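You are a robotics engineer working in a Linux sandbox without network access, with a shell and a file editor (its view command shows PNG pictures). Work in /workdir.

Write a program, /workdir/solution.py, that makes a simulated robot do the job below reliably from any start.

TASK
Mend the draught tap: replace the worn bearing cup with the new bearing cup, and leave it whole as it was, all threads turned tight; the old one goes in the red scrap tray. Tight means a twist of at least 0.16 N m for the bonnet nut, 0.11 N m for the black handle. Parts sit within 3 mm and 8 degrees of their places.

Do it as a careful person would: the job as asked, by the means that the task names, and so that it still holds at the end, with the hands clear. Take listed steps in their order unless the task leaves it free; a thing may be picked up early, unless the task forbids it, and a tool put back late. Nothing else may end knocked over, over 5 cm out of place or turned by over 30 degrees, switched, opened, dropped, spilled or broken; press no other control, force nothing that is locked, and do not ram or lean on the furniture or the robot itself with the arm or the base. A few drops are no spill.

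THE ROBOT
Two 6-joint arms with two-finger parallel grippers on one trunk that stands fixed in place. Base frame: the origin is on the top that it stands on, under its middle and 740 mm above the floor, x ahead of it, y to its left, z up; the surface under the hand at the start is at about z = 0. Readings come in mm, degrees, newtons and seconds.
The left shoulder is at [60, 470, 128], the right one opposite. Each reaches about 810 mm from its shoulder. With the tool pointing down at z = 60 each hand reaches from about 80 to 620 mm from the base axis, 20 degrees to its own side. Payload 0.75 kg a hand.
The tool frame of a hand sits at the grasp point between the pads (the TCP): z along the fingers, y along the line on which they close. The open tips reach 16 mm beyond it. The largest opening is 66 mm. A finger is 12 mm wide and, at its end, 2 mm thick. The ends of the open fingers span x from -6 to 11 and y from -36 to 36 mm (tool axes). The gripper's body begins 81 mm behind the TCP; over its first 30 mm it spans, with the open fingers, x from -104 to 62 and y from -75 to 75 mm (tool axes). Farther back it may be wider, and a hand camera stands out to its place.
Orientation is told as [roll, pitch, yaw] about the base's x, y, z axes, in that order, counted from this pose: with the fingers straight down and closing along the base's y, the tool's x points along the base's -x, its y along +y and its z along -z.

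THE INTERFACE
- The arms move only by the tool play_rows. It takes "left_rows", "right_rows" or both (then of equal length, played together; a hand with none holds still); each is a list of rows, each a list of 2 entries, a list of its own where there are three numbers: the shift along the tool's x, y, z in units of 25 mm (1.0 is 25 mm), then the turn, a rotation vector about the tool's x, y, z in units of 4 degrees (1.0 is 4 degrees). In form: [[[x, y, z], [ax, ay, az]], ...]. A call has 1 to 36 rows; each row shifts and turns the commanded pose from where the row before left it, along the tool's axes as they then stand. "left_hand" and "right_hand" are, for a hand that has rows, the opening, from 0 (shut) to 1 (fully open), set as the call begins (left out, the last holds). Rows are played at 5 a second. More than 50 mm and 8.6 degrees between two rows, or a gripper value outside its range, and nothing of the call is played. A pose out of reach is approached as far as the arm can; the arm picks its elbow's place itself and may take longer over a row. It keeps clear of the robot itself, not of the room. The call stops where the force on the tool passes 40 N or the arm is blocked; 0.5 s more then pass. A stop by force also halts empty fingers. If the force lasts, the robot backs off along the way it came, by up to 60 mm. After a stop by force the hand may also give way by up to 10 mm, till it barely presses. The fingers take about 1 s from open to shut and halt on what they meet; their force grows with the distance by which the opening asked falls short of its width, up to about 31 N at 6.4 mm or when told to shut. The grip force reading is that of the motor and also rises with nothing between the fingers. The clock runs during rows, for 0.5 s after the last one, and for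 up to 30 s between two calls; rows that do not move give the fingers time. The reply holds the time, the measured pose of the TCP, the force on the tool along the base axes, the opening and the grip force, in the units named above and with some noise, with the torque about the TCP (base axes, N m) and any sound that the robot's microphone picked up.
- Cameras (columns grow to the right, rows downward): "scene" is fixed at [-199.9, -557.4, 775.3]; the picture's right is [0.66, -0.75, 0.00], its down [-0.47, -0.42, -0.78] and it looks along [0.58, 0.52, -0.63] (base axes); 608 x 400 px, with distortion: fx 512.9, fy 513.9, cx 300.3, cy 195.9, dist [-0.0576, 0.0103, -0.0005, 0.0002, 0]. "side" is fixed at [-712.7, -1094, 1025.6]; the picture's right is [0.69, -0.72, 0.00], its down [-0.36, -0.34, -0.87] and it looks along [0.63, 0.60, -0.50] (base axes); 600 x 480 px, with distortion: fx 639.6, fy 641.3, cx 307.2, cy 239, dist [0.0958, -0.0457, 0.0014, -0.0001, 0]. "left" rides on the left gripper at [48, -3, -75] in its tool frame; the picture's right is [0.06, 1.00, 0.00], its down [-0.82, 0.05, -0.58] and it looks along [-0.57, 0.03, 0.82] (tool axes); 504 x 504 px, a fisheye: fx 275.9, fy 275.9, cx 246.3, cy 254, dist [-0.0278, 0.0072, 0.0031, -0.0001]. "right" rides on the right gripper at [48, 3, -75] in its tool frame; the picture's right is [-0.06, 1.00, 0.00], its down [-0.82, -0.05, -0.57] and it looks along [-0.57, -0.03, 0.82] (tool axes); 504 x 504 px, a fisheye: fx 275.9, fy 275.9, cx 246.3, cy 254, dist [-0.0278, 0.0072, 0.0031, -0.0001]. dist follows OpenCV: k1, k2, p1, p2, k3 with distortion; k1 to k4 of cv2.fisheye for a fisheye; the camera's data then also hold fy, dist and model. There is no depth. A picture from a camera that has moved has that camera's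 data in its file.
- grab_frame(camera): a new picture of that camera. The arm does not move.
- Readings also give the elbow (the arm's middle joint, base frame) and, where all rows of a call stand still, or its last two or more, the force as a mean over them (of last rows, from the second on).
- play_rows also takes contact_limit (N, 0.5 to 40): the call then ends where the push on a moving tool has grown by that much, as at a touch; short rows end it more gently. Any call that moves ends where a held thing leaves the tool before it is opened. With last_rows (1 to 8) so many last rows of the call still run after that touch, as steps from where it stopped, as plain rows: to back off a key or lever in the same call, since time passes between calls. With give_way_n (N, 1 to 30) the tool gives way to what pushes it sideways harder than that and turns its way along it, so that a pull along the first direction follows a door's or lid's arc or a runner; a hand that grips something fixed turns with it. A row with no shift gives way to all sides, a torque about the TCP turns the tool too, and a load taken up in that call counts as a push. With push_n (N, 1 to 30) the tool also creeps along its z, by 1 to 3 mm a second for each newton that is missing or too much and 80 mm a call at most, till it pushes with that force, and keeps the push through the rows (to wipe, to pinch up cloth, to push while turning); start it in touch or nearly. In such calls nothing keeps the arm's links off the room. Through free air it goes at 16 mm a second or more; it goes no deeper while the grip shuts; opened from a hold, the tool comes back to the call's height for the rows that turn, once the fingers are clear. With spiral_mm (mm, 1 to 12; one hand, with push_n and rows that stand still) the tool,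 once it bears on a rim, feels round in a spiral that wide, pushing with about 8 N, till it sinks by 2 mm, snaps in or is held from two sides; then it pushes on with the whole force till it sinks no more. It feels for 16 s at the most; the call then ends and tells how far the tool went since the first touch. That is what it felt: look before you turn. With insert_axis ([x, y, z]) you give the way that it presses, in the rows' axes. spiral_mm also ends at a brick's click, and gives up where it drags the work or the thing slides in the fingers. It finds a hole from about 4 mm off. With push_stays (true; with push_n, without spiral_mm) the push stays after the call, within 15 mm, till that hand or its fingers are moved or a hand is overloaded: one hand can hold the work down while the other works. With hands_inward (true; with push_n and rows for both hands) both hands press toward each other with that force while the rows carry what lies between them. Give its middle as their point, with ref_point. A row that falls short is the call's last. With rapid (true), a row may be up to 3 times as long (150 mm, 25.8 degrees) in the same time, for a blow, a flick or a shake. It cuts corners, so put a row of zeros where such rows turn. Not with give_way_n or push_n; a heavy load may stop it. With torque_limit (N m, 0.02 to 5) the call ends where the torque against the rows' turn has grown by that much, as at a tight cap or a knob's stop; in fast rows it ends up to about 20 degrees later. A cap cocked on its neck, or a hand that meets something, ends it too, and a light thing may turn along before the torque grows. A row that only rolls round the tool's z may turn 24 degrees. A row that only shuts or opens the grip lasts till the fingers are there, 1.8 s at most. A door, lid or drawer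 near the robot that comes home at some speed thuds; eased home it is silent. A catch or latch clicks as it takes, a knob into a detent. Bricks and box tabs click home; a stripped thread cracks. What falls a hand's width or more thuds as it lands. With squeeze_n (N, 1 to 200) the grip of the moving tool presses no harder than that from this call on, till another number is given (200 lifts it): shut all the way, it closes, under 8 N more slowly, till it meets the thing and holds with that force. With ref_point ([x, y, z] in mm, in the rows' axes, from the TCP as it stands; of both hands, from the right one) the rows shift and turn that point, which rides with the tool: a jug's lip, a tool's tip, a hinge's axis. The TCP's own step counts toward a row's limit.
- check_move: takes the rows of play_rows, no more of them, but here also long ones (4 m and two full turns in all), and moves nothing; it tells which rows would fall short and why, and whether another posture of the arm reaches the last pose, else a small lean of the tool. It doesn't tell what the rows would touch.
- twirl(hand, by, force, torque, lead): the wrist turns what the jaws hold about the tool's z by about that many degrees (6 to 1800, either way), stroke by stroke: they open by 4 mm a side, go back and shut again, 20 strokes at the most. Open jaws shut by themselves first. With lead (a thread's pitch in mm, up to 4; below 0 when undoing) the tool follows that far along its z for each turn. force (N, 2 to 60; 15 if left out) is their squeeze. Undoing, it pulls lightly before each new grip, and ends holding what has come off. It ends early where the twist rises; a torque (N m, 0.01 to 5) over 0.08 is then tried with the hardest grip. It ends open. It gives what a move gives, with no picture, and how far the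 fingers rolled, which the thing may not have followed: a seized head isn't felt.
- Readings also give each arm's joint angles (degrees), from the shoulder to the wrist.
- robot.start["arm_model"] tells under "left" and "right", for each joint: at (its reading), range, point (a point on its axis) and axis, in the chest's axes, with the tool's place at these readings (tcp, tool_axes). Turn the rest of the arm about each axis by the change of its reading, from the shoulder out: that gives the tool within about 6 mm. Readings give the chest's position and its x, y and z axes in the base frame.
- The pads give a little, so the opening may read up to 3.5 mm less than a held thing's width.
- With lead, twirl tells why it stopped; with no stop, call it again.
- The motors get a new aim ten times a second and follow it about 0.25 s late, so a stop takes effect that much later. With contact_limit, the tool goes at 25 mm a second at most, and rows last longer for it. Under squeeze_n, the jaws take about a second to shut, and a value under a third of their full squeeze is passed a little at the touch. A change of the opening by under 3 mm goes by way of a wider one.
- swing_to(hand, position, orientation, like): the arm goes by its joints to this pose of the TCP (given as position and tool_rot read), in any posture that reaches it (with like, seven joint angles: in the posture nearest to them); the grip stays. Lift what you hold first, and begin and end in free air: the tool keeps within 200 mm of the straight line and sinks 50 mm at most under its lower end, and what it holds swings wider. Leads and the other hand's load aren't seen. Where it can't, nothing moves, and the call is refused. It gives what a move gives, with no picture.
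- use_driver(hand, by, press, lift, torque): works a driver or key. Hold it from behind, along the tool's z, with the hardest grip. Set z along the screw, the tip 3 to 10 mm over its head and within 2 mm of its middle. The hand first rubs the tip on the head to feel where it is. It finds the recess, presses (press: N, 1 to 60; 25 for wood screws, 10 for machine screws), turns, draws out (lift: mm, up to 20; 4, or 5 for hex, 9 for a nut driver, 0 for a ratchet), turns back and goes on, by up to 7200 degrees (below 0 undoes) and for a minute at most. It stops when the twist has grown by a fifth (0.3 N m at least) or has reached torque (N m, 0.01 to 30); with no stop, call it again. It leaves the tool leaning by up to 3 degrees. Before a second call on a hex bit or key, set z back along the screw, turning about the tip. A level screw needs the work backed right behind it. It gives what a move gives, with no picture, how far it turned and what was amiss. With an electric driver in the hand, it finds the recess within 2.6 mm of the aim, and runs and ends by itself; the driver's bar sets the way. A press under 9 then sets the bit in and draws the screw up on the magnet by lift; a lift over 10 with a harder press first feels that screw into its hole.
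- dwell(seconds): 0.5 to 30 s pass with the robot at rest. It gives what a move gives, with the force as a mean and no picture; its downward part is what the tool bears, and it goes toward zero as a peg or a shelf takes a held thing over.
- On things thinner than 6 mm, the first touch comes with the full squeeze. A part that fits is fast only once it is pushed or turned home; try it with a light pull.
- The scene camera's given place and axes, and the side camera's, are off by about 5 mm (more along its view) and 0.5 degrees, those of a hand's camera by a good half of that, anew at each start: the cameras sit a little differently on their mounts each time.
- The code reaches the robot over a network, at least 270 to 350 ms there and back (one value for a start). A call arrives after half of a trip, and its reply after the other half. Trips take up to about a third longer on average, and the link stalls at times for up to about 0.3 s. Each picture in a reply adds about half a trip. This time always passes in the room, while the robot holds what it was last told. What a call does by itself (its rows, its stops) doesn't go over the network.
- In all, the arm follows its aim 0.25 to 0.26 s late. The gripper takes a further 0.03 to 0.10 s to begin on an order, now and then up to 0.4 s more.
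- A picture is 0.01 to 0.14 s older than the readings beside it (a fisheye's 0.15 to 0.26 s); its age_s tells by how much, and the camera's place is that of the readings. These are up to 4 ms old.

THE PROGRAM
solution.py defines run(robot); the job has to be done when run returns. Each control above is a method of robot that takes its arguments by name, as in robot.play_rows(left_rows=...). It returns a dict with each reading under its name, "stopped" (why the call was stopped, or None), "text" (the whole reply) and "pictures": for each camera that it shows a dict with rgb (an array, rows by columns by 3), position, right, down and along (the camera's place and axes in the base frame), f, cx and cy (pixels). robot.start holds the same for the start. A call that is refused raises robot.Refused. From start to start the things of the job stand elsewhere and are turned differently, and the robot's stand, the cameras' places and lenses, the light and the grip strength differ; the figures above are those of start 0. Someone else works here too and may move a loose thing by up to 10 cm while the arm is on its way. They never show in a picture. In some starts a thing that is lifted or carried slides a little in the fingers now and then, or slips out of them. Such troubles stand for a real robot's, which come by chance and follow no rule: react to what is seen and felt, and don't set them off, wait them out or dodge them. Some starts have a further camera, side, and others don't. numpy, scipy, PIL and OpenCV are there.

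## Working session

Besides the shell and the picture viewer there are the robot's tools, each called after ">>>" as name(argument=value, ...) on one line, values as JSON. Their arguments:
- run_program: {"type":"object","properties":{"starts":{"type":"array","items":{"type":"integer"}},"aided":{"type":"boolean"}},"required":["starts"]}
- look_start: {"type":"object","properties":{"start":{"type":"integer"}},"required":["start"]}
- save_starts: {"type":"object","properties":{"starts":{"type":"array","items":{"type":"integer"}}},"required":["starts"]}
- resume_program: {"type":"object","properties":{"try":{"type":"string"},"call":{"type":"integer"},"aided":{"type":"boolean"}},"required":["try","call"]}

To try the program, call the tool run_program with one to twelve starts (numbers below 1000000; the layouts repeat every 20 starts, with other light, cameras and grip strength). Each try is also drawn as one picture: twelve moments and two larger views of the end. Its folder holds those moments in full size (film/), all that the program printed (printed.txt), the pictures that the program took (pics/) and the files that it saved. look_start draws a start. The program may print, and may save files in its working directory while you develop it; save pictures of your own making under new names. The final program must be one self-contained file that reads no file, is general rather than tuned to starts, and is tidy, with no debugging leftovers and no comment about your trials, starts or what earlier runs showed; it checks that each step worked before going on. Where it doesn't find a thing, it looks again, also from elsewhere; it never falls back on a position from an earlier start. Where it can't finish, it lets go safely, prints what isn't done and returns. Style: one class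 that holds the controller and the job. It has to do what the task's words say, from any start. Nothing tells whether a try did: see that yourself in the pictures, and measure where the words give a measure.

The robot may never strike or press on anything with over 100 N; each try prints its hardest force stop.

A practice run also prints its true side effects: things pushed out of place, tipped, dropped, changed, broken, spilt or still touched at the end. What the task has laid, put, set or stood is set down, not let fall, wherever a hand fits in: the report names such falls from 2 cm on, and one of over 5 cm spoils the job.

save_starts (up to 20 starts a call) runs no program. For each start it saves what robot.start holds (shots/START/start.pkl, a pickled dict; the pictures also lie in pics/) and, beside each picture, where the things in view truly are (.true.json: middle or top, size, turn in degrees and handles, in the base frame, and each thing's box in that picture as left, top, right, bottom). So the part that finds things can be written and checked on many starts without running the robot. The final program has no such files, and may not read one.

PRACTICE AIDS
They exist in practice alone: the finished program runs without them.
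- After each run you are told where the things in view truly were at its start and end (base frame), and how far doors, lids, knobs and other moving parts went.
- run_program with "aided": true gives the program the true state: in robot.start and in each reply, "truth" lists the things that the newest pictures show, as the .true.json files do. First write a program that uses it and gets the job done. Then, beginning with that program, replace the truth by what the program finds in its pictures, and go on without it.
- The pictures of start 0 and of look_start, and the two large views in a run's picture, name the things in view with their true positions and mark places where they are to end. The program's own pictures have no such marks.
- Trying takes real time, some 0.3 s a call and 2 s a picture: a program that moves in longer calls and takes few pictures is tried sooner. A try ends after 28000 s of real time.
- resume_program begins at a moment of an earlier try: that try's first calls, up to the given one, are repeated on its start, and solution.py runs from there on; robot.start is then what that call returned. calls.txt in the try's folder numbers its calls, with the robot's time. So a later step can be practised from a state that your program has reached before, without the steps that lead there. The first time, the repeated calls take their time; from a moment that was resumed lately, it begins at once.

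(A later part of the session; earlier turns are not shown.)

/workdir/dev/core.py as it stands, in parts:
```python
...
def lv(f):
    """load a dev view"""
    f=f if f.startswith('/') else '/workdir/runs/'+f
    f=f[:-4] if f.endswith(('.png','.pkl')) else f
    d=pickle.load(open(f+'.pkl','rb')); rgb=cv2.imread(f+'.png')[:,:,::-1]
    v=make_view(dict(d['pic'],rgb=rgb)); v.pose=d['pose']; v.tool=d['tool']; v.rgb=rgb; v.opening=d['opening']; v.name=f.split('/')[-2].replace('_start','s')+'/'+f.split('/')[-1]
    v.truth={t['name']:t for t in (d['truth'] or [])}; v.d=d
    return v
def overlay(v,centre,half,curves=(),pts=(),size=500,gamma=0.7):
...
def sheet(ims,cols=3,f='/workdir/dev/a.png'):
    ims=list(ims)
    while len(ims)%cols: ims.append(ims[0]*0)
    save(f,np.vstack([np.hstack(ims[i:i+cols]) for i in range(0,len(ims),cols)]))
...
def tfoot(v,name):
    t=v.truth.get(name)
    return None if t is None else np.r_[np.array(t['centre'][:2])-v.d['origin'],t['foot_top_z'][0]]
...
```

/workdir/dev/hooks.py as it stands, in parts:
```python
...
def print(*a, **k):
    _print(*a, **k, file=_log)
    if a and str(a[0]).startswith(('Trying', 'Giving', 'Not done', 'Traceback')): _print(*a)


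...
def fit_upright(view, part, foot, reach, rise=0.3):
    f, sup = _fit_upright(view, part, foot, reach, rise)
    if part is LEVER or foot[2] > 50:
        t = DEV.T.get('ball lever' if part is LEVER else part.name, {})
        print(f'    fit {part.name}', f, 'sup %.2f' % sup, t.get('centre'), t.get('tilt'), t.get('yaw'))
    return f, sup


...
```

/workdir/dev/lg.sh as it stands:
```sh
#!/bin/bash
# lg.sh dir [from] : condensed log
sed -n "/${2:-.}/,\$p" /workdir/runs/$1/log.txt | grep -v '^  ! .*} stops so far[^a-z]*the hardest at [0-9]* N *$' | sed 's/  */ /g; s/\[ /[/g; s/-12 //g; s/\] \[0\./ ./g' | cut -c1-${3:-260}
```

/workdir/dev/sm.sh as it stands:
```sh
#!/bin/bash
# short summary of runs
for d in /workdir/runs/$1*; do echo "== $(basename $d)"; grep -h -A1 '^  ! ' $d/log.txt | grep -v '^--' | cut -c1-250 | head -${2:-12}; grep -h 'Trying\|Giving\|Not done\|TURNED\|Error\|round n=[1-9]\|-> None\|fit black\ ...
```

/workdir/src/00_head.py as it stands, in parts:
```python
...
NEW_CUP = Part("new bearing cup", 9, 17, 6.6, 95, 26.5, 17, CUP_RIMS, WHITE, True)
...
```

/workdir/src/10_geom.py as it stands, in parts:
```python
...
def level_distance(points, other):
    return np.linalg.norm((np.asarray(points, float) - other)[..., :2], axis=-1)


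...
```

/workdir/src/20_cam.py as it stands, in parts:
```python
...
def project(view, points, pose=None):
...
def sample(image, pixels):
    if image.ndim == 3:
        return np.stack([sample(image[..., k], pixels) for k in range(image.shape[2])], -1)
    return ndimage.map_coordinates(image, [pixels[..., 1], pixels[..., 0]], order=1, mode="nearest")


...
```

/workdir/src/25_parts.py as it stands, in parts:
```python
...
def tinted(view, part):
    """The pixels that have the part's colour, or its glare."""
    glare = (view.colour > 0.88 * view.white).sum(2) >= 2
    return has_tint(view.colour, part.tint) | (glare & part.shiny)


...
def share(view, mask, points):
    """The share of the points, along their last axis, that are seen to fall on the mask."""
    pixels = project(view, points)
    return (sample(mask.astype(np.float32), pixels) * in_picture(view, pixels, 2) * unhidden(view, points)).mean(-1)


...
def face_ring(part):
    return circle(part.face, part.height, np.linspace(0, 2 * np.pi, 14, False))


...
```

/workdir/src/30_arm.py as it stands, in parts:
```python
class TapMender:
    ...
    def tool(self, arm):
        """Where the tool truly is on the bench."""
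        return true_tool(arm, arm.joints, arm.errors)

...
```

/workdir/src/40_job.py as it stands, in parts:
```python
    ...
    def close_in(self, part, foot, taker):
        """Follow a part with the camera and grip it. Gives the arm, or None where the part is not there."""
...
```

>>> run_program(starts=[48,50,51,52,53,54,55,56,57,58,59,66], aided=true)

```text
start 48: the program ran to its end; ended at 275 s after 147 calls; force stops 0; side effects: tap handle is still touched; picture: runs/029_start48/film.png
truly, at the start (base frame, mm): new bearing cup middle [414.0, -34.0, 9.0], turned 34.0 degrees; brass collar middle [345.0, 70.0, 130.0], turned -90.0 degrees; bonnet nut middle [345.0, 70.0, 109.0], turned -90.0 degrees; black handle middle [345.0, 70.0, 174.0], turned -90.0 degrees; tap scrap top [355.0, -220.0, 4.0], turned -90.0 degrees; red scrap tray middle [355.0, -220.0, 14.0], turned -90.0 degrees; leaflet middle [559.0, -89.0, 133.0], turned -91.0 degrees; peg board middle [345.0, 320.0, 16.0], turned -90.0 degrees
truly, at the end (base frame, mm): ball lever middle [345.0, 70.0, 111.0], turned -84.0 degrees; new bearing cup middle [414.0, -34.0, 9.0], turned 34.0 degrees; brass collar middle [345.0, 70.0, 130.0], turned -89.0 degrees; bonnet nut middle [345.0, 70.0, 109.0], turned -90.0 degrees; black handle middle [239.0, 179.0, 77.0], turned -56.0 degrees; tap scrap top [355.0, -220.0, 4.0], turned -90.0 degrees; peg board middle [345.0, 320.0, 16.0], turned -90.0 degrees; red scrap tray middle [355.0, -220.0, 14.0], turned -90.0 degrees; leaflet middle [559.0, -89.0, 133.0], turned -91.0 degrees
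Trying again: the black handle found no rest.
Trying again: the black handle found no rest.
Trying again: the black handle found no rest.
Trying again: the black handle found no rest.
Trying again: the black handle found no rest.
Traceback (most recent call last):
  File "solution.py", line 1775, in run
    try: s.mend()
         ~~~~~~^^
  File "solution.py", line 1592, in mend
    self.attempt(*self.steps[0])
    ~~~~~~~~~~~~^^^^^^^^^^^^^^^^
  File "solution.py", line 1583, in attempt
    raise Unfinished(trouble)
<run_path>.Unfinished: the black handle found no rest

Giving up: the black handle found no rest.
Not done: strip the black handle, strip the brass collar, strip the bonnet nut, strip the friction washer, scrap the worn bearing cup, refit the new bearing cup, refit the friction washer, refit the bonnet nut, refit the brass collar, refit the black handle, straighten the black handle

start 50: the program ran to its end; ended at 1222 s after 552 calls; force stops 0; side effects: none; picture: runs/029_start50/film.png
truly, at the start (base frame, mm): new bearing cup middle [245.0, -148.0, 9.0], turned 34.0 degrees; brass collar middle [345.0, 70.0, 130.0], turned -90.0 degrees; bonnet nut middle [345.0, 70.0, 109.0], turned -90.0 degrees; black handle middle [345.0, 70.0, 174.0], turned -90.0 degrees; tap scrap top [355.0, -220.0, 4.0], turned -90.0 degrees; red scrap tray middle [355.0, -220.0, 14.0], turned -90.0 degrees; peg board middle [345.0, 320.0, 16.0], turned -90.0 degrees; leaflet middle [623.0, -92.0, 133.0], turned -92.0 degrees
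truly, at the end (base frame, mm): new bearing cup middle [345.0, 70.0, 103.0], turned -3.0 degrees; brass collar middle [345.0, 70.0, 130.0], turned -92.0 degrees; bonnet nut middle [345.0, 70.0, 109.0], turned -42.0 degrees; black handle middle [345.0, 70.0, 174.0], turned -88.0 degrees; worn bearing cup middle [354.0, -220.0, 13.0], turned -105.0 degrees; tap scrap top [355.0, -220.0, 4.0], turned -90.0 degrees; peg board middle [345.0, 320.0, 16.0], turned -90.0 degrees; red scrap tray middle [355.0, -220.0, 14.0], turned -90.0 degrees

start 51: the program ran to its end; ended at 1263 s after 603 calls; force stops 0; side effects: none; picture: runs/029_start51/film.png
truly, at the start (base frame, mm): new bearing cup middle [377.0, -157.0, 9.0], turned -31.0 degrees; brass collar middle [345.0, 20.0, 130.0], turned -90.0 degrees; bonnet nut middle [345.0, 20.0, 109.0], turned -90.0 degrees; black handle middle [345.0, 20.0, 174.0], turned -90.0 degrees; tap scrap top [221.0, -40.0, 4.0], turned -38.0 degrees; red scrap tray middle [221.0, -40.0, 14.0], turned -38.0 degrees; peg board middle [345.0, 270.0, 16.0], turned -90.0 degrees; leaflet middle [574.0, -219.0, 133.0], turned -95.0 degrees
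truly, at the end (base frame, mm): brass collar middle [344.0, 20.0, 130.0], turned 177.0 degrees; bonnet nut middle [345.0, 20.0, 109.0], turned -33.0 degrees; black handle middle [345.0, 20.0, 174.0], turned -84.0 degrees; worn bearing cup middle [221.0, -44.0, 13.0], turned -58.0 degrees; tap scrap top [221.0, -40.0, 4.0], turned -38.0 degrees; peg board middle [345.0, 270.0, 16.0], turned -90.0 degrees; leaflet middle [574.0, -219.0, 133.0], turned -95.0 degrees
Trying again: the brass collar left the fingers.

start 52: the program ran to its end; ended at 1049 s after 509 calls; force stops 0; side effects: none; picture: runs/029_start52/film.png
truly, at the start (base frame, mm): new bearing cup middle [249.0, -122.0, 9.0], turned -133.0 degrees; brass collar middle [245.0, -30.0, 130.0], turned -90.0 degrees; bonnet nut middle [245.0, -30.0, 109.0], turned -90.0 degrees; black handle middle [245.0, -30.0, 174.0], turned -90.0 degrees; tap scrap top [206.0, -290.0, 4.0], turned 140.0 degrees; leaflet middle [474.0, -260.0, 133.0], turned -106.0 degrees; red scrap tray middle [206.0, -290.0, 14.0], turned 140.0 degrees; peg board middle [245.0, 220.0, 16.0], turned -90.0 degrees
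truly, at the end (base frame, mm): new bearing cup middle [245.0, -30.0, 103.0], turned -33.0 degrees; brass collar middle [245.0, -30.0, 130.0], turned -92.0 degrees; bonnet nut middle [245.0, -30.0, 109.0], turned 13.0 degrees; black handle middle [245.0, -30.0, 174.0], turned -31.0 degrees; worn bearing cup middle [206.0, -286.0, 13.0], turned -132.0 degrees; tap scrap top [206.0, -290.0, 4.0], turned 140.0 degrees; red scrap tray middle [206.0, -290.0, 14.0], turned 140.0 degrees; leaflet middle [474.0, -260.0, 133.0], turned -106.0 degrees; peg board middle [245.0, 220.0, 16.0], turned -90.0 degrees
Trying again: the new bearing cup left the fingers.

start 53: the program ran to its end; ended at 1102 s after 530 calls; force stops 0; side effects: none; picture: runs/029_start53/film.png
truly, at the start (base frame, mm): new bearing cup middle [308.0, 131.0, 9.0], turned 32.0 degrees; brass collar middle [345.0, 20.0, 130.0], turned -90.0 degrees; bonnet nut middle [345.0, 20.0, 109.0], turned -90.0 degrees; black handle middle [345.0, 20.0, 174.0], turned -90.0 degrees; tap scrap top [344.0, -223.0, 4.0], turned -14.0 degrees; red scrap tray middle [344.0, -223.0, 14.0], turned -14.0 degrees; peg board middle [345.0, 270.0, 16.0], turned -90.0 degrees; leaflet middle [628.0, -176.0, 133.0], turned -92.0 degrees
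truly, at the end (base frame, mm): new bearing cup middle [345.0, 21.0, 103.0], turned 125.0 degrees; brass collar middle [345.0, 20.0, 130.0], turned -91.0 degrees; bonnet nut middle [345.0, 20.0, 109.0], turned -33.0 degrees; black handle middle [345.0, 20.0, 174.0], turned -86.0 degrees; worn bearing cup middle [347.0, -220.0, 13.0], turned 91.0 degrees; tap scrap top [344.0, -223.0, 4.0], turned -14.0 degrees; peg board middle [345.0, 270.0, 16.0], turned -90.0 degrees; red scrap tray middle [344.0, -223.0, 14.0], turned -14.0 degrees

start 54: the program ran to its end; ended at 1454 s after 681 calls; force stops 0; side effects: none; picture: runs/029_start54/film.png
truly, at the start (base frame, mm): new bearing cup middle [348.0, 161.0, 9.0], turned 24.0 degrees; brass collar middle [345.0, 70.0, 130.0], turned -90.0 degrees; bonnet nut middle [345.0, 70.0, 109.0], turned -90.0 degrees; black handle middle [345.0, 70.0, 174.0], turned -90.0 degrees; tap scrap top [231.0, -100.0, 4.0], turned -123.0 degrees; red scrap tray middle [231.0, -100.0, 14.0], turned -123.0 degrees; peg board middle [345.0, 320.0, 16.0], turned -90.0 degrees; leaflet middle [595.0, -99.0, 133.0], turned -92.0 degrees
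truly, at the end (base frame, mm): new bearing cup middle [345.0, 70.0, 103.0], turned -71.0 degrees; brass collar middle [345.0, 70.0, 130.0], turned -91.0 degrees; bonnet nut middle [345.0, 70.0, 109.0], turned -42.0 degrees; black handle middle [345.0, 70.0, 174.0], turned -83.0 degrees; worn bearing cup middle [228.0, -104.0, 13.0], turned -74.0 degrees; tap scrap top [232.0, -102.0, 4.0], turned -123.0 degrees; peg board middle [345.0, 320.0, 16.0], turned -90.0 degrees; red scrap tray middle [232.0, -102.0, 14.0], turned -123.0 degrees
Trying again: the hand did not get round the new bearing cup.
Trying again: the hand did not get round the new bearing cup.

start 55: the program ran to its end; ended at 953 s after 462 calls; force stops 0; side effects: none; picture: runs/029_start55/film.png
truly, at the start (base frame, mm): new bearing cup middle [331.0, 54.0, 9.0], turned -127.0 degrees; brass collar middle [345.0, -30.0, 130.0], turned -90.0 degrees; bonnet nut middle [345.0, -30.0, 109.0], turned -90.0 degrees; black handle middle [345.0, -30.0, 174.0], turned -90.0 degrees; tap scrap top [223.0, -132.0, 4.0], turned 97.0 degrees; red scrap tray middle [223.0, -132.0, 14.0], turned 97.0 degrees; peg board middle [345.0, 220.0, 16.0], turned -90.0 degrees; leaflet middle [528.0, -318.0, 133.0], turned -82.0 degrees
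truly, at the end (base frame, mm): new bearing cup middle [345.0, -30.0, 103.0], turned -116.0 degrees; brass collar middle [345.0, -30.0, 130.0], turned -90.0 degrees; bonnet nut middle [345.0, -30.0, 109.0], turned 11.0 degrees; black handle middle [345.0, -30.0, 174.0], turned -33.0 degrees; worn bearing cup middle [223.0, -129.0, 13.0], turned -59.0 degrees; tap scrap top [223.0, -132.0, 4.0], turned 97.0 degrees; leaflet middle [528.0, -318.0, 133.0], turned -82.0 degrees; peg board middle [345.0, 220.0, 16.0], turned -90.0 degrees; red scrap tray middle [223.0, -132.0, 14.0], turned 97.0 degrees

start 56: the program ran to its end; ended at 1296 s after 598 calls; force stops 0; side effects: none; picture: runs/029_start56/film.png
truly, at the start (base frame, mm): new bearing cup middle [479.0, 39.0, 9.0], turned 70.0 degrees; brass collar middle [345.0, 70.0, 130.0], turned -90.0 degrees; bonnet nut middle [345.0, 70.0, 109.0], turned -90.0 degrees; black handle middle [345.0, 70.0, 174.0], turned -90.0 degrees; tap scrap top [419.0, -44.0, 4.0], turned 7.0 degrees; peg board middle [345.0, 320.0, 16.0], turned -90.0 degrees; red scrap tray middle [419.0, -44.0, 14.0], turned 7.0 degrees; leaflet middle [617.0, -104.0, 133.0], turned -93.0 degrees
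truly, at the end (base frame, mm): brass collar middle [345.0, 70.0, 130.0], turned -90.0 degrees; bonnet nut middle [345.0, 70.0, 109.0], turned 39.0 degrees; black handle middle [345.0, 70.0, 174.0], turned -80.0 degrees; worn bearing cup middle [422.0, -44.0, 13.0], turned -59.0 degrees; tap scrap top [420.0, -45.0, 4.0], turned 7.0 degrees; peg board middle [345.0, 320.0, 16.0], turned -90.0 degrees
Trying again: the bonnet nut left the fingers.

start 57: the program ran to its end; ended at 998 s after 473 calls; force stops 0; side effects: none; picture: runs/029_start57/film.png
truly, at the start (base frame, mm): new bearing cup middle [285.0, -84.0, 9.0], turned 88.0 degrees; brass collar middle [345.0, 70.0, 130.0], turned -90.0 degrees; bonnet nut middle [345.0, 70.0, 109.0], turned -90.0 degrees; black handle middle [345.0, 70.0, 174.0], turned -90.0 degrees; tap scrap top [407.0, -76.0, 4.0], turned 29.0 degrees; red scrap tray middle [407.0, -76.0, 14.0], turned 29.0 degrees; peg board middle [345.0, 320.0, 16.0], turned -90.0 degrees; leaflet middle [635.0, -124.0, 133.0], turned -99.0 degrees
truly, at the end (base frame, mm): new bearing cup middle [345.0, 70.0, 103.0], turned 67.0 degrees; brass collar middle [345.0, 70.0, 130.0], turned -90.0 degrees; bonnet nut middle [345.0, 70.0, 109.0], turned -40.0 degrees; black handle middle [345.0, 70.0, 174.0], turned -88.0 degrees; worn bearing cup middle [407.0, -78.0, 13.0], turned -58.0 degrees; tap scrap top [407.0, -75.0, 4.0], turned 29.0 degrees; peg board middle [345.0, 320.0, 16.0], turned -90.0 degrees

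start 58: the program ran to its end; ended at 1034 s after 480 calls; force stops 0; side effects: none; picture: runs/029_start58/film.png
truly, at the start (base frame, mm): new bearing cup middle [459.0, 118.0, 9.0], turned 64.0 degrees; brass collar middle [345.0, 70.0, 130.0], turned -90.0 degrees; bonnet nut middle [345.0, 70.0, 109.0], turned -90.0 degrees; black handle middle [345.0, 70.0, 174.0], turned -90.0 degrees; tap scrap top [212.0, -127.0, 4.0], turned -87.0 degrees; red scrap tray middle [212.0, -127.0, 14.0], turned -87.0 degrees; leaflet middle [478.0, -273.0, 133.0], turned -84.0 degrees; peg board middle [345.0, 320.0, 16.0], turned -90.0 degrees
truly, at the end (base frame, mm): brass collar middle [345.0, 70.0, 131.0], turned -91.0 degrees; bonnet nut middle [345.0, 70.0, 109.0], turned -31.0 degrees; black handle middle [345.0, 70.0, 174.0], turned -87.0 degrees; worn bearing cup middle [211.0, -126.0, 13.0], turned -71.0 degrees; tap scrap top [212.0, -127.0, 4.0], turned -87.0 degrees; peg board middle [345.0, 320.0, 16.0], turned -90.0 degrees; leaflet middle [478.0, -273.0, 133.0], turned -84.0 degrees; red scrap tray middle [212.0, -127.0, 14.0], turned -87.0 degrees

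start 59: the program ran to its end; ended at 1055 s after 524 calls; force stops 0; side effects: none; picture: runs/029_start59/film.png
truly, at the start (base frame, mm): new bearing cup middle [410.0, -90.0, 9.0], turned 45.0 degrees; brass collar middle [345.0, 70.0, 130.0], turned -90.0 degrees; bonnet nut middle [345.0, 70.0, 109.0], turned -90.0 degrees; black handle middle [345.0, 70.0, 174.0], turned -90.0 degrees; tap scrap top [277.0, -96.0, 4.0], turned 51.0 degrees; red scrap tray middle [277.0, -96.0, 14.0], turned 51.0 degrees; peg board middle [345.0, 320.0, 16.0], turned -90.0 degrees; leaflet middle [625.0, -90.0, 133.0], turned -92.0 degrees
truly, at the end (base frame, mm): brass collar middle [345.0, 70.0, 130.0], turned -105.0 degrees; bonnet nut middle [345.0, 70.0, 109.0], turned -42.0 degrees; black handle middle [345.0, 70.0, 174.0], turned -93.0 degrees; worn bearing cup middle [279.0, -103.0, 13.0], turned -71.0 degrees; tap scrap top [278.0, -98.0, 4.0], turned 51.0 degrees; peg board middle [345.0, 320.0, 16.0], turned -90.0 degrees

start 66: the program ran to its end; ended at 1185 s after 560 calls; force stops 0; side effects: none; picture: runs/029_start66/film.png
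truly, at the start (base frame, mm): new bearing cup middle [381.0, -69.0, 9.0], turned 105.0 degrees; brass collar middle [345.0, 70.0, 130.0], turned -90.0 degrees; bonnet nut middle [345.0, 70.0, 109.0], turned -90.0 degrees; black handle middle [345.0, 70.0, 174.0], turned -90.0 degrees; tap scrap top [355.0, -220.0, 4.0], turned -90.0 degrees; peg board middle [345.0, 320.0, 16.0], turned -90.0 degrees; red scrap tray middle [355.0, -220.0, 14.0], turned -90.0 degrees; leaflet middle [597.0, -78.0, 133.0], turned -77.0 degrees
truly, at the end (base frame, mm): new bearing cup middle [345.0, 70.0, 103.0], turned 113.0 degrees; brass collar middle [345.0, 70.0, 130.0], turned -106.0 degrees; bonnet nut middle [345.0, 70.0, 109.0], turned -50.0 degrees; black handle middle [345.0, 70.0, 174.0], turned -94.0 degrees; worn bearing cup middle [356.0, -220.0, 13.0], turned -88.0 degrees; tap scrap top [355.0, -220.0, 4.0], turned -90.0 degrees; peg board middle [345.0, 320.0, 16.0], turned -90.0 degrees; red scrap tray middle [355.0, -220.0, 14.0], turned -90.0 degrees; green espresso cup middle [315.0, -820.0, 45.0], turned 11.0 degrees
```

```bash
cd /workdir/dev; ./lg.sh 029_start48 take_off 200 | head -30; ./sm.sh 029 6 | grep -v Trace | cut -c1-220
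```

```text
 take_off [27 t=57] black handle
 grip black handle open 21.5 force 29.2 hold [-0.9 0. 51.4] crept [0. 0.5 0.2]
 stroke [0.3 1. 189.7] Tz -0.03 open 21.1
 stroke [0.8 -0. 192.3] Tz -0.11 open 21.4
 stroke [0.1 1. 193.1] Tz -0.03 open 21.3
 stroke [0.3 1.5 195.1] Tz -0.1 open 21.4
 stroke [0.5 1.5 196.6] Tz -0.06 open 21.4
 put_aside [57 t=140] left
 held black handle sup 0.87 exp [-0.9 0. 51.4] fit [0. 0.2 54.7] tilt 0.1 true [-1. -0.3 53.6] tilt 0
 held black handle sup 0.58 exp [-0.9 0. 63.4] fit [1.2 -0. 58.7] tilt 2.8 true [-1. -0.3 53.6] tilt 0
 held black handle sup 0.34 exp [-0.9 0. 75.4] fit [-1.1 -0. 75.2] tilt -3.7 true [-1. -0.3 53.6] tilt 0
 set_down [59 t=149] left [-105. 110. 0.] -45
 lower n=4 [-105.1 109.8 61.7] miss [0.5 0.3 0.1 0.6 0.5 -0.3] droop [0. -0. -0.9] drag [-0.8 3.1 -3.6] lean 0.1
Trying again: the black handle found no rest.
recover [71 t=166] black handle
 put_aside [72 t=169] left
 held black handle sup 0.40 exp [0. 0.2 54.7] fit [-1.8 0.1 53. ] tilt -8.7 true [-1.2 -0.4 32.7] tilt 1
 held black handle sup 0.45 exp [0. 0.2 66.7] fit [-6.8 0.4 69.8] tilt -7.5 true [-1.2 -0.4 32.7] tilt 1
 held black handle sup 0.51 exp [0. 0.2 78.7] fit [-10.1 0.2 81. ] tilt -6.9 true [-1.2 -0.4 32.7] tilt 1
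 set_down [74 t=170] left [-105. 110. 0.] -45
 lower n=4 [-105.6 109.9 88.6] miss [0.2 0.1 0.2 -0.5 -1.4 0.1] droop [-0.1 1.7 -0.4] drag [0.1 1.2 -4.2] lean 6.9
Trying again: the black handle found no rest.
recover [87 t=189] black handle
 put_aside [88 t=191] left
 held black handle sup 0.46 exp [-10.1 0.2 81. ] fit [-11. 0.3 83. ] tilt -0.4 true [-5.8 -0.9 33. ] tilt 8
 set_down [90 t=193] left [-105. 110. 0.] -45
 lower n=4 [-105.6 110. 90.8] miss [0.4 0.2 0. 0.1 0.4 0. ] droop [-1.4 -1.1 1.6] drag [-2.4 0.6 -6.5] lean 7.2
Trying again: the black handle found no rest.
recover [102 t=210] black handle
 put_aside [103 t=212] left
== 029_start48
Trying again: the black handle found no rest.
Trying again: the black handle found no rest.
Trying again: the black handle found no rest.
Trying again: the black handle found no rest.
Trying again: the black handle found no rest.
Giving up: the black handle found no rest.
Not done: strip the black handle, strip the brass collar, strip the bonnet nut, strip the friction washer, scrap the worn bearing cup, refit the new bearing cup, refit the friction washer, refit the b
end 147 275.0 cpu 27
== 029_start50
 round n=3 [0.5 0.5 99.8] -> [-0.1 0.7 96.3] F [-1.2, 3.1, 0.6]
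 round n=3 [2.4 -0.5 102.6] -> [-0.4 0.5 98.3] F [-1.4, 0.6, -0.5]
 TURNED 1080 at [-0. 0.2 118.8] [('bonnet nut', 93.0, -42.0, 0), ('ball lever', 72.0, -90.0, 0)]
 TURNED 1464 at [0.6 0.2 181.7] [('black handle', 137.0, -88.0, 1), ('ball lever', 72.0, -94.0, 1)]
 fit black handle [0. 0.4 136.4] sup 0.68 [345.0, 70.0, 174.0] 0 -88.0
end 552 1221.6 cpu 76
== 029_start51
  ! [82 t=190.3] {} heard: thud
Trying again: the brass collar left the fingers.
Trying again: the brass collar left the fingers.
 round n=2 [0.7 0.4 101.9] -> [-0.2 0.7 95.8] F [-0.6, 1.2, 3.4]
 round n=2 [0.8 -0.9 121.2] -> [-0.2 0.9 113.3] F [-2.2, 3.1, -2.8]
 round n=8 [-0.2 0.7 104.5] -> [0.1 -0. 100.6] F [-3.6, 6.4, -3.0]
 TURNED 1088 at [-1.3 -0.1 115. ] [('bonnet nut', 93.0, -33.0, 0), ('ball lever', 72.0, -90.0, 0)]
 TURNED 1464 at [0.4 -0.7 185.9] [('black handle', 137.0, -84.0, 0), ('ball lever', 72.0, -90.0, 0)]
 fit black handle [0. -0. 136.5] sup 0.80 [345.0, 20.0, 174.0] 0 -84.0
end 603 1262.5 cpu 96
== 029_start52
  ! [208 t=440.3] {} heard: thud stopped in row 12 (right hand): the held thing left the tool; the commanded pose is now the measured one
    at [-12.2 -59.9 206.3] open 0.3 ff 19.3 F [2.9, 5.1, 2.2] T [-0.07, 0.01, 0.11] {'name': 'new bearing cup', 'centre': [248.0, -123.0, 9.0], 'size': [18.0, 18.0, 17.0], 'yaw': -128.0, 'tilt': 0, 'foot_top_z': [0.0, 17
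Trying again: the new bearing cup left the fingers.
 round n=5 [-0.9 2. 102.6] -> [0.4 0. 96.4] F [-1.0, -1.9, 1.2]
 round n=2 [1.5 1.4 122.6] -> [0.7 -2.6 113.3] F [-1.7, -3.0, -2.0]
 round n=3 [2.8 2.3 104.5] -> [-0.1 -1. 100.4] F [-0.6, -1.1, 2.2]
 TURNED 1080 at [-0.1 -0.1 114. ] [('bonnet nut', 93.0, 13.0, 0), ('ball lever', 72.0, -90.0, 0)]
 TURNED 1460 at [0.4 -0. 182.3] [('black handle', 136.0, -32.0, 0), ('ball lever', 72.0, -90.0, 0)]
 fit black handle [0.2 0.5 136.3] sup 0.82 [245.0, -30.0, 174.0] 0 -31.0
end 509 1049.0 cpu 73
== 029_start53
 round n=2 [1. -2.5 151.6] -> [-0.2 0.1 139.3] F [1.7, -3.7, 0.6]
 round n=2 [1.2 1.7 104.2] -> [0.4 1.2 99. ] F [-1.3, 2.4, 0.8]
 TURNED 1088 at [0.3 0.6 113.4] [('bonnet nut', 93.0, -33.0, 0), ('ball lever', 72.0, -90.0, 0)]
 TURNED 1468 at [-0.1 0.1 183.6] [('black handle', 137.0, -87.0, 0), ('ball lever', 72.0, -90.0, 0)]
 fit black handle [0.2 -0.3 136.3] sup 0.64 [345.0, 20.0, 174.0] 0 -86.0
end 530 1102.1 cpu 77
== 029_start54
 find new bearing cup near [3.4 91.2 -0. ] -> None true [3. 91. 0.]
 find new bearing cup near [3.4 91.1 -0. ] -> None true [3. 91. 0.]
 find new bearing cup near [3.4 90.9 -0.1] -> None true [3. 91. 0.]
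 find new bearing cup near [3.4 91.1 -0.1] -> None true [3. 91. 0.]
 find new bearing cup near [3.4 91.1 -0.1] -> None true [3. 91. 0.]
 find new bearing cup near [3.5 91.1 -0. ] -> None true [3. 91. 0.]
 find new bearing cup near [3.3 91.1 -0.1] -> None true [3. 91. 0.]
Trying again: the hand did not get round the new bearing cup.
 find new bearing cup near [3.4 91.1 -0.1] -> None true [3. 91. 0.]
 find new bearing cup near [3.4 91.1 -0.1] -> None true [3. 91. 0.]
 find new bearing cup near [3.5 91.1 -0. ] -> None true [3. 91. 0.]
 find new bearing cup near [3.4 91.1 -0.1] -> None true [3. 91. 0.]
 find new bearing cup near [3.5 91.1 -0.1] -> None true [3. 91. 0.]
 find new bearing cup near [3.4 91.1 -0.1] -> None true [3. 91. 0.]
 find new bearing cup near [3.4 91. -0.1] -> None true [3. 91. 0.]
Trying again: the hand did not get round the new bearing cup.
 find new bearing cup near [3.4 91.2 -0.1] -> None true [3. 91. 0.]
 find new bearing cup near [3.4 91.2 -0.1] -> None true [3. 91. 0.]
 find new bearing cup near [3.4 91. -0. ] -> None true [3. 91. 0.]
 find new bearing cup near [3.4 91. -0.1] -> None true [3. 91. 0.]
 find new bearing cup near [3.6 91.2 -0. ] -> None true [3. 91. 0.]
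 round n=2 [0.2 0.1 100.3] -> [-0.2 0.3 96.7] F [-0.3, 0.6, -0.5]
 TURNED 1080 at [-0.5 0.4 116.1] [('bonnet nut', 93.0, -42.0, 0), ('ball lever', 72.0, -90.0, 0)]
 TURNED 1460 at [-0.5 1.3 177.6] [('black handle', 137.0, -83.0, 1), ('ball lever', 72.0, -90.0, 0)]
 fit black handle [-0.3 0.4 136.6] sup 0.61 [345.0, 70.0, 174.0] 0 -83.0
end 681 1453.4 cpu 119
== 029_start55
 round n=2 [0. 2.2 120.9] -> [-0.4 -0.1 118.3] F [0.9, 1.1, -1.6]
 round n=2 [0.2 1. 103.2] -> [0.1 -0.7 100.9] F [2.4, 4.2, 1.5]
 TURNED 1116 at [-0.3 0.2 115.3] [('bonnet nut', 93.0, 11.0, 0), ('ball lever', 72.0, -89.0, 0)]
 TURNED 1464 at [0. -0.1 184.6] [('black handle', 137.0, -33.0, 0), ('ball lever', 72.0, -90.0, 0)]
 fit black handle [-0. 0.7 136.4] sup 0.75 [345.0, -30.0, 174.0] 0 -33.0
end 462 952.5 cpu 59
== 029_start56
  ! [306 t=630.7] {} stopped in row 1 (left hand): the held thing left the tool; the commanded pose is now the measured one
    at [-193.9  136.8   72.5] open 0.1 ff 17.4 F [-0.9, -0.7, 2.4] T [0.07, 0.0, 0.03] {'name': 'bonnet nut', 'centre': [219.0, 248.0, 16.0], 'size': [34.0, 34.0, 31.0], 'yaw': -114.0, 'tilt': 180, 'foot_top_z': [0.0, 31
Trying again: the bonnet nut left the fingers.
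 TURNED 1088 at [0.1 0.5 113.4] [('bonnet nut', 93.0, 39.0, 0), ('ball lever', 72.0, -90.0, 0)]
 TURNED 1456 at [-0.3 -0.5 182.8] [('black handle', 137.0, -80.0, 0), ('ball lever', 72.0, -90.0, 0)]
 fit black handle [-0.2 -0. 136.7] sup 0.71 [345.0, 70.0, 174.0] 0 -80.0
end 598 1296.3 cpu 120
== 029_start57
 find friction washer near [-200.6 128.3 -0.2] -> None true [-244. 84. 0.]
 TURNED 1080 at [-1.9 0. 117.1] [('bonnet nut', 93.0, -40.0, 0), ('ball lever', 72.0, -90.0, 0)]
 TURNED 1460 at [-0.7 0.1 181.5] [('black handle', 136.0, -88.0, 1), ('ball lever', 72.0, -90.0, 0)]
 fit black handle [-0.2 -0.1 136.6] sup 0.66 [345.0, 70.0, 174.0] 0 -88.0
end 473 997.7 cpu 64
== 029_start58
 round n=3 [1.8 -0.9 102.3] -> [0.4 1.4 95.1] F [-1.7, 4.2, 2.5]
 TURNED 1080 at [-1.3 0.4 117.1] [('bonnet nut', 93.0, -31.0, 0), ('ball lever', 72.0, -90.0, 0)]
 TURNED 1476 at [0.3 1. 179.9] [('black handle', 136.0, -87.0, 1), ('ball lever', 72.0, -87.0, 0)]
 fit black handle [-0.6 -0.2 136.7] sup 0.59 [345.0, 70.0, 174.0] 0 -87.0
end 480 1033.8 cpu 63
== 029_start59
 round n=4 [1.5 -1.2 102.5] -> [0.2 0.5 95.7] F [-1.4, 2.6, -0.6]
 TURNED 1080 at [-1.8 -0.5 117.5] [('bonnet nut', 93.0, -42.0, 0), ('ball lever', 72.0, -90.0, 0)]
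 TURNED 1468 at [-0.1 0.7 181.9] [('black handle', 137.0, -93.0, 0), ('ball lever', 72.0, -94.0, 0)]
 fit black handle [0.2 0.2 136.5] sup 0.78 [345.0, 70.0, 174.0] 0 -93.0
end 524 1055.3 cpu 70
== 029_start66
 find worn bearing cup near [-154.5 -130.4 -0. ] -> None true [-90. -141. 0.]
 round n=2 [0.3 -1.6 121.4] -> [0.3 -0.4 115.7] F [-1.1, 0.1, -1.3]
 TURNED 1080 at [-0. 0.2 114. ] [('bonnet nut', 93.0, -50.0, 0), ('ball lever', 72.0, -90.0, 0)]
 round n=4 [2.6 -3.7 150.6] -> [0.3 -0.3 142.4] F [0.8, -1.7, 0.3]
 TURNED 1468 at [0.2 0.1 183.9] [('black handle', 136.0, -94.0, 0), ('ball lever', 72.0, -96.0, 0)]
 fit black handle [0.2 -0.2 136.4] sup 0.78 [345.0, 70.0, 174.0] 0 -94.0
end 560 1184.4 cpu 77
```

```bash
cd /workdir/dev; sed -n '/^5[5-9] \|^6[0-9] \|^7[0-3] /p' ../runs/029_start48/trace.txt | sed 's/  */ /g' | cut -c1-170; grep -h 'find new' ../runs/029_start54/log.txt | head -5; ls ../runs/029_start54/*close_in.png | sed 's/.*\///' | tr '\n' ' '; cat > r13.py <<'E'
from core import *
ims=[]
for f in sorted(glob.glob('/workdir/runs/029_start54/v*close_in.pkl')):
    v=lv(f); t=tfoot(v,'new bearing cup')
    if t is None or level_distance(t,v.tool[:3,3])>15: continue
    foot,sup=fit_upright(v,NEW_CUP,t,6); sh=share(v,tinted(v,NEW_CUP),foot+face_ring(NEW_CUP))
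    c=sample(v.colour,project(v,t+face_ring(NEW_CUP))).mean(0)
    print(v.name,v.tool[:3,3],foot-t,'%.2f %.2f'%(sup,sh),c[0]/c[1],c[2]/c[1],c[1])
    if len(ims)<4 or sh>0.4 and v.tool[2,3]<40: ims.append(overlay(v,project(v,t+[0,0,10]),90,[project(v,foot+face_ring(NEW_CUP))],size=400))
sheet(ims[:6],3)
E
python3 r13.py | tail -12
```

```text
55 strip/take_off l n=14 tool [ 0.5 1.5 196.6] aim-read [-0.7 -0.7 0.4] rot [-0. -0. 0.4] op 21.4 F [-1.8, 2.5, -2.0] q [ 50.8 25.8 58.5 9.4 95.4 164.8]
56 strip/take_off l n=2 tool [ -0.3 2.5 202.2] aim-read [ 0.1 -2. 0.9] rot [-0.4 -0.3 0.1] op 21.4 F [-3.3, 4.7, -3.4] q [ 50.8 25.9 57.3 9.5 96.9 165.3]
57 take_off/rise l n=3 tool [ -1.5 2.9 221.4] aim-read [ 0.6 -0.5 -0. ] rot [-0. -0.3 -0.1] op 21.4 F [-4.5, 6.9, -3.9] q [ 50.8 26. 53.4 9.6 100.4 165.4]
58 put_aside/travel l n=36 tool [-107. 112.6 113.7] aim-read [ 0.6 -2.1 -0.3] rot [0.3 0.2 0.2] op 21.4 F [-1.1, 2.7, -0.5] q [ 54.4 -1.4 113.2 9.5 67.6 7.7]
60 lower_to/settle_at l n=17 tool [-105.9 109.7 84.6] aim-read [ 0. -0. -0.9] rot [0.1 0.1 0.1] op 21.4 F [-2.2, 0.6, -1.2] q [ 54.7 1.7 115.6 9.4 62.3 8. ]
61 set_down/lower_to l n=3 tool [-105.3 107.7 75.8] aim-read [ 0.1 2. -5.2] rot [0.8 0.4 0.1] op 21.4 F [0.5, -0.9, 1.8] q [ 54.7 2.7 116.3 9.6 60.3 8. ]
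62 set_down/lower_to l n=2 tool [-104.2 107.7 67.5] aim-read [-0.9 3.6 -5.3] rot [0.7 0.6 0.2] op 18.7 F [1.1, -0.7, 0.6] q [ 54.7 3.8 116.7 9.4 59. 8. ]
63 set_down/lower_to l n=2 tool [-105.8 109.3 62. ] aim-read [-0.3 3.6 -4.9] rot [0.9 0.6 0.2] op 18.6 F [-0.1, -0.1, 2.0] q [ 54.7 4. 117.6 9.6 57.9 7.9]
64 set_down/feel_down l n=1 tool [-106.1 109.6 59.2] aim-read [-0.1 3.3 -4.5] rot [0.9 0.6 0.1] op 18.6 F [0.4, -0.7, 2.0] q [ 54.7 4.2 118. 9.7 57.3 7.9]
65 set_down/feel_down l n=1 tool [-105.8 108.8 56.6] aim-read [-0.5 4.1 -4.4] rot [ 0.9 0.6 -0. ] op 18.6 F [0.1, -1.0, 1.8] q [ 54.7 4.7 118. 9.7 56.9 7.9]
66 set_down/feel_down l n=1 tool [-106. 109. 53.9] aim-read [-0.5 3.9 -4.2] rot [ 0.9 0.6 -0.1] op 18.6 F [0.2, -1.6, 0.9] q [ 54.7 4.9 118.3 9.8 56.3 7.9]
67 set_down/feel_down l n=1 tool [-106.1 109. 51.9] aim-read [-0.5 3.9 -4.7] rot [ 0.9 0.6 -0. ] op 18.6 F [0.4, -1.0, 0.9] q [ 54.7 5.1 118.4 9.8 56. 7.7]
68 set_down/feel_down l n=1 tool [-106.5 109.7 50.1] aim-read [-0.2 3.2 -5.3] rot [0.9 0.6 0.1] op 18.6 F [-0.2, -0.8, 2.0] q [ 54.6 5.2 118.8 9.9 55.6 7.5]
69 set_down/feel_down l n=1 tool [-106.3 109.3 47.8] aim-read [-0.5 3.5 -5.5] rot [ 0.9 0.6 -0. ] op 18.6 F [-1.2, -1.1, 1.0] q [ 54.6 5.5 118.9 9.9 55.2 7.5]
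70 set_down/feel_down l n=1 tool [-106.6 109.5 45.5] aim-read [-0.3 3.3 -5.7] rot [0.9 0.6 0.1] op 18.6 F [0.3, -1.2, 1.2] q [ 54.6 5.8 119.1 10. 54.7 7.3]
71 set_down/feel_down l n=1 tool [-106.5 109.4 42.5] aim-read [-0.5 3.4 -5.1] rot [0.8 0.5 0.1] op 18.6 F [-0.5, -0.2, 1.6] q [ 54.6 6.2 119.2 10.1 54.3 7.2]
72 recover/rise l n=6 tool [-106.3 107.3 99.7] aim-read [ 0.5 -1.1 7.7] rot [-0.9 -0.6 -0.3] op 18.6 F [0.2, 0.6, -3.8] q [ 54.7 1. 113.2 9.9 65.9 7.7]
73 put_aside/travel l n=2 tool [-106.7 111.2 106.6] aim-read [ 1.5 -1.3 7.3] rot [-1. -0.4 -0.1] op 18.6 F [0.9, -1.0, -4.0] q [ 54.7 0.4 112.4 9.2 68.2 8.4]
    find new bearing cup near [ 3.3 91.3  0. ] -> [ 3.4 91.2 -0. ] true [ 3. 91.  0.]
    find new bearing cup near [ 3.4 91.2 -0. ] -> None true [ 3. 91.  0.]
    find new bearing cup near [ 3.4 91.2 -0. ] -> [ 3.4 91.1 -0. ] true [ 3. 91.  0.]
    find new bearing cup near [ 3.4 91.1 -0. ] -> None true [ 3. 91.  0.]
    find new bearing cup near [ 3.4 91.1 -0. ] -> [ 3.4 90.9 -0.1] true [ 3. 91.  0.]
v207_l_close_in.png v215_l_close_in.png v218_l_close_in.png v223_l_close_in.png v226_l_close_in.png v231_l_close_in.png v234_l_close_in.png v239_l_close_in.png v242_l_close_in.png v253_l_close_in.png v256_l_close_in.png v261_l_close_in.png v264_l_close_in.png v269_l_close_in.png v290_l_close_in.png v295_l_close_in.png v298_l_close_in.png v306_l_close_in.png v309_l_close_in.png v317_l_close_in.png v320_l_close_in.png v326_l_close_in.png v329_l_close_in.png v334_l_close_in.png v337_l_close_in.png v342_l_close_in.png v345_l_close_in.png v350_l_close_in.png v371_l_close_in.png v376_l_close_in.png v379_l_close_in.png v385_l_close_in.png v388_l_close_in.png v394_l_close_in.png v397_l_close_in.png v402_l_close_in.png v405_l_close_in.png v410_l_close_in.png v413_l_close_in.png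 v419_l_close_in.png v455_l_close_in.png v461_l_close_in.png v497_l_close_in.png v503_l_close_in.png v570_l_close_in.png v576_l_close_in.png v608_l_close_in.png v615_l_close_in.png 029s54/v371_l_close_in [  3.09  92.66 102.71] [ 0.4   0.2  -0.06] 0.90 1.00 1.3141766 1.125386 1.546426
029s54/v376_l_close_in [ 5.31 90.55 25.03] [ 0.15  0.23 -0.38] 0.86 0.12 1.3383358 1.1043149 0.6988123
029s54/v379_l_close_in [ 3.33 91.42 97.22] [ 0.41  0.2  -0.11] 0.90 1.00 1.3044314 1.1217281 1.6043701
029s54/v385_l_close_in [ 5.77 90.64 25.53] [ 0.17  0.22 -0.38] 0.76 0.00 1.3386911 1.1087298 0.67925566
029s54/v388_l_close_in [  6.4   89.26 102.44] [ 0.43 -0.03 -0.04] 0.88 1.00 1.3159394 1.1236924 1.5747006
029s54/v394_l_close_in [ 6.26 89.87 26.1 ] [ 0.23  0.25 -0.38] 0.79 0.07 1.3380613 1.1035844 0.7071294
029s54/v397_l_close_in [  5.74  89.2  101.64] [ 0.39  0.01 -0.09] 0.81 1.00 1.3058703 1.1249704 1.5922015
029s54/v402_l_close_in [ 5.17 90.45 27.28] [ 0.13  0.5  -0.33] 0.90 0.04 1.3603284 1.1047622 0.6462687
029s54/v405_l_close_in [ 4.92 90.03 99.51] [ 0.55  0.18 -0.01] 0.85 1.00 1.3186915 1.1207912 1.568395
029s54/v410_l_close_in [ 4.49 91.18 24.97] [ 0.12  0.19 -0.3 ] 0.86 0.14 1.3392235 1.102765 0.70965284
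029s54/v413_l_close_in [  5.43  89.96 100.07] [ 0.38  0.08 -0.12] 0.83 1.00 1.3052557 1.1182097 1.5626173
029s54/v419_l_close_in [ 6.56 90.9  27.38] [ 0.09  0.54 -0.3 ] 0.78 0.55 1.3432324 1.1045097 0.77668464
```

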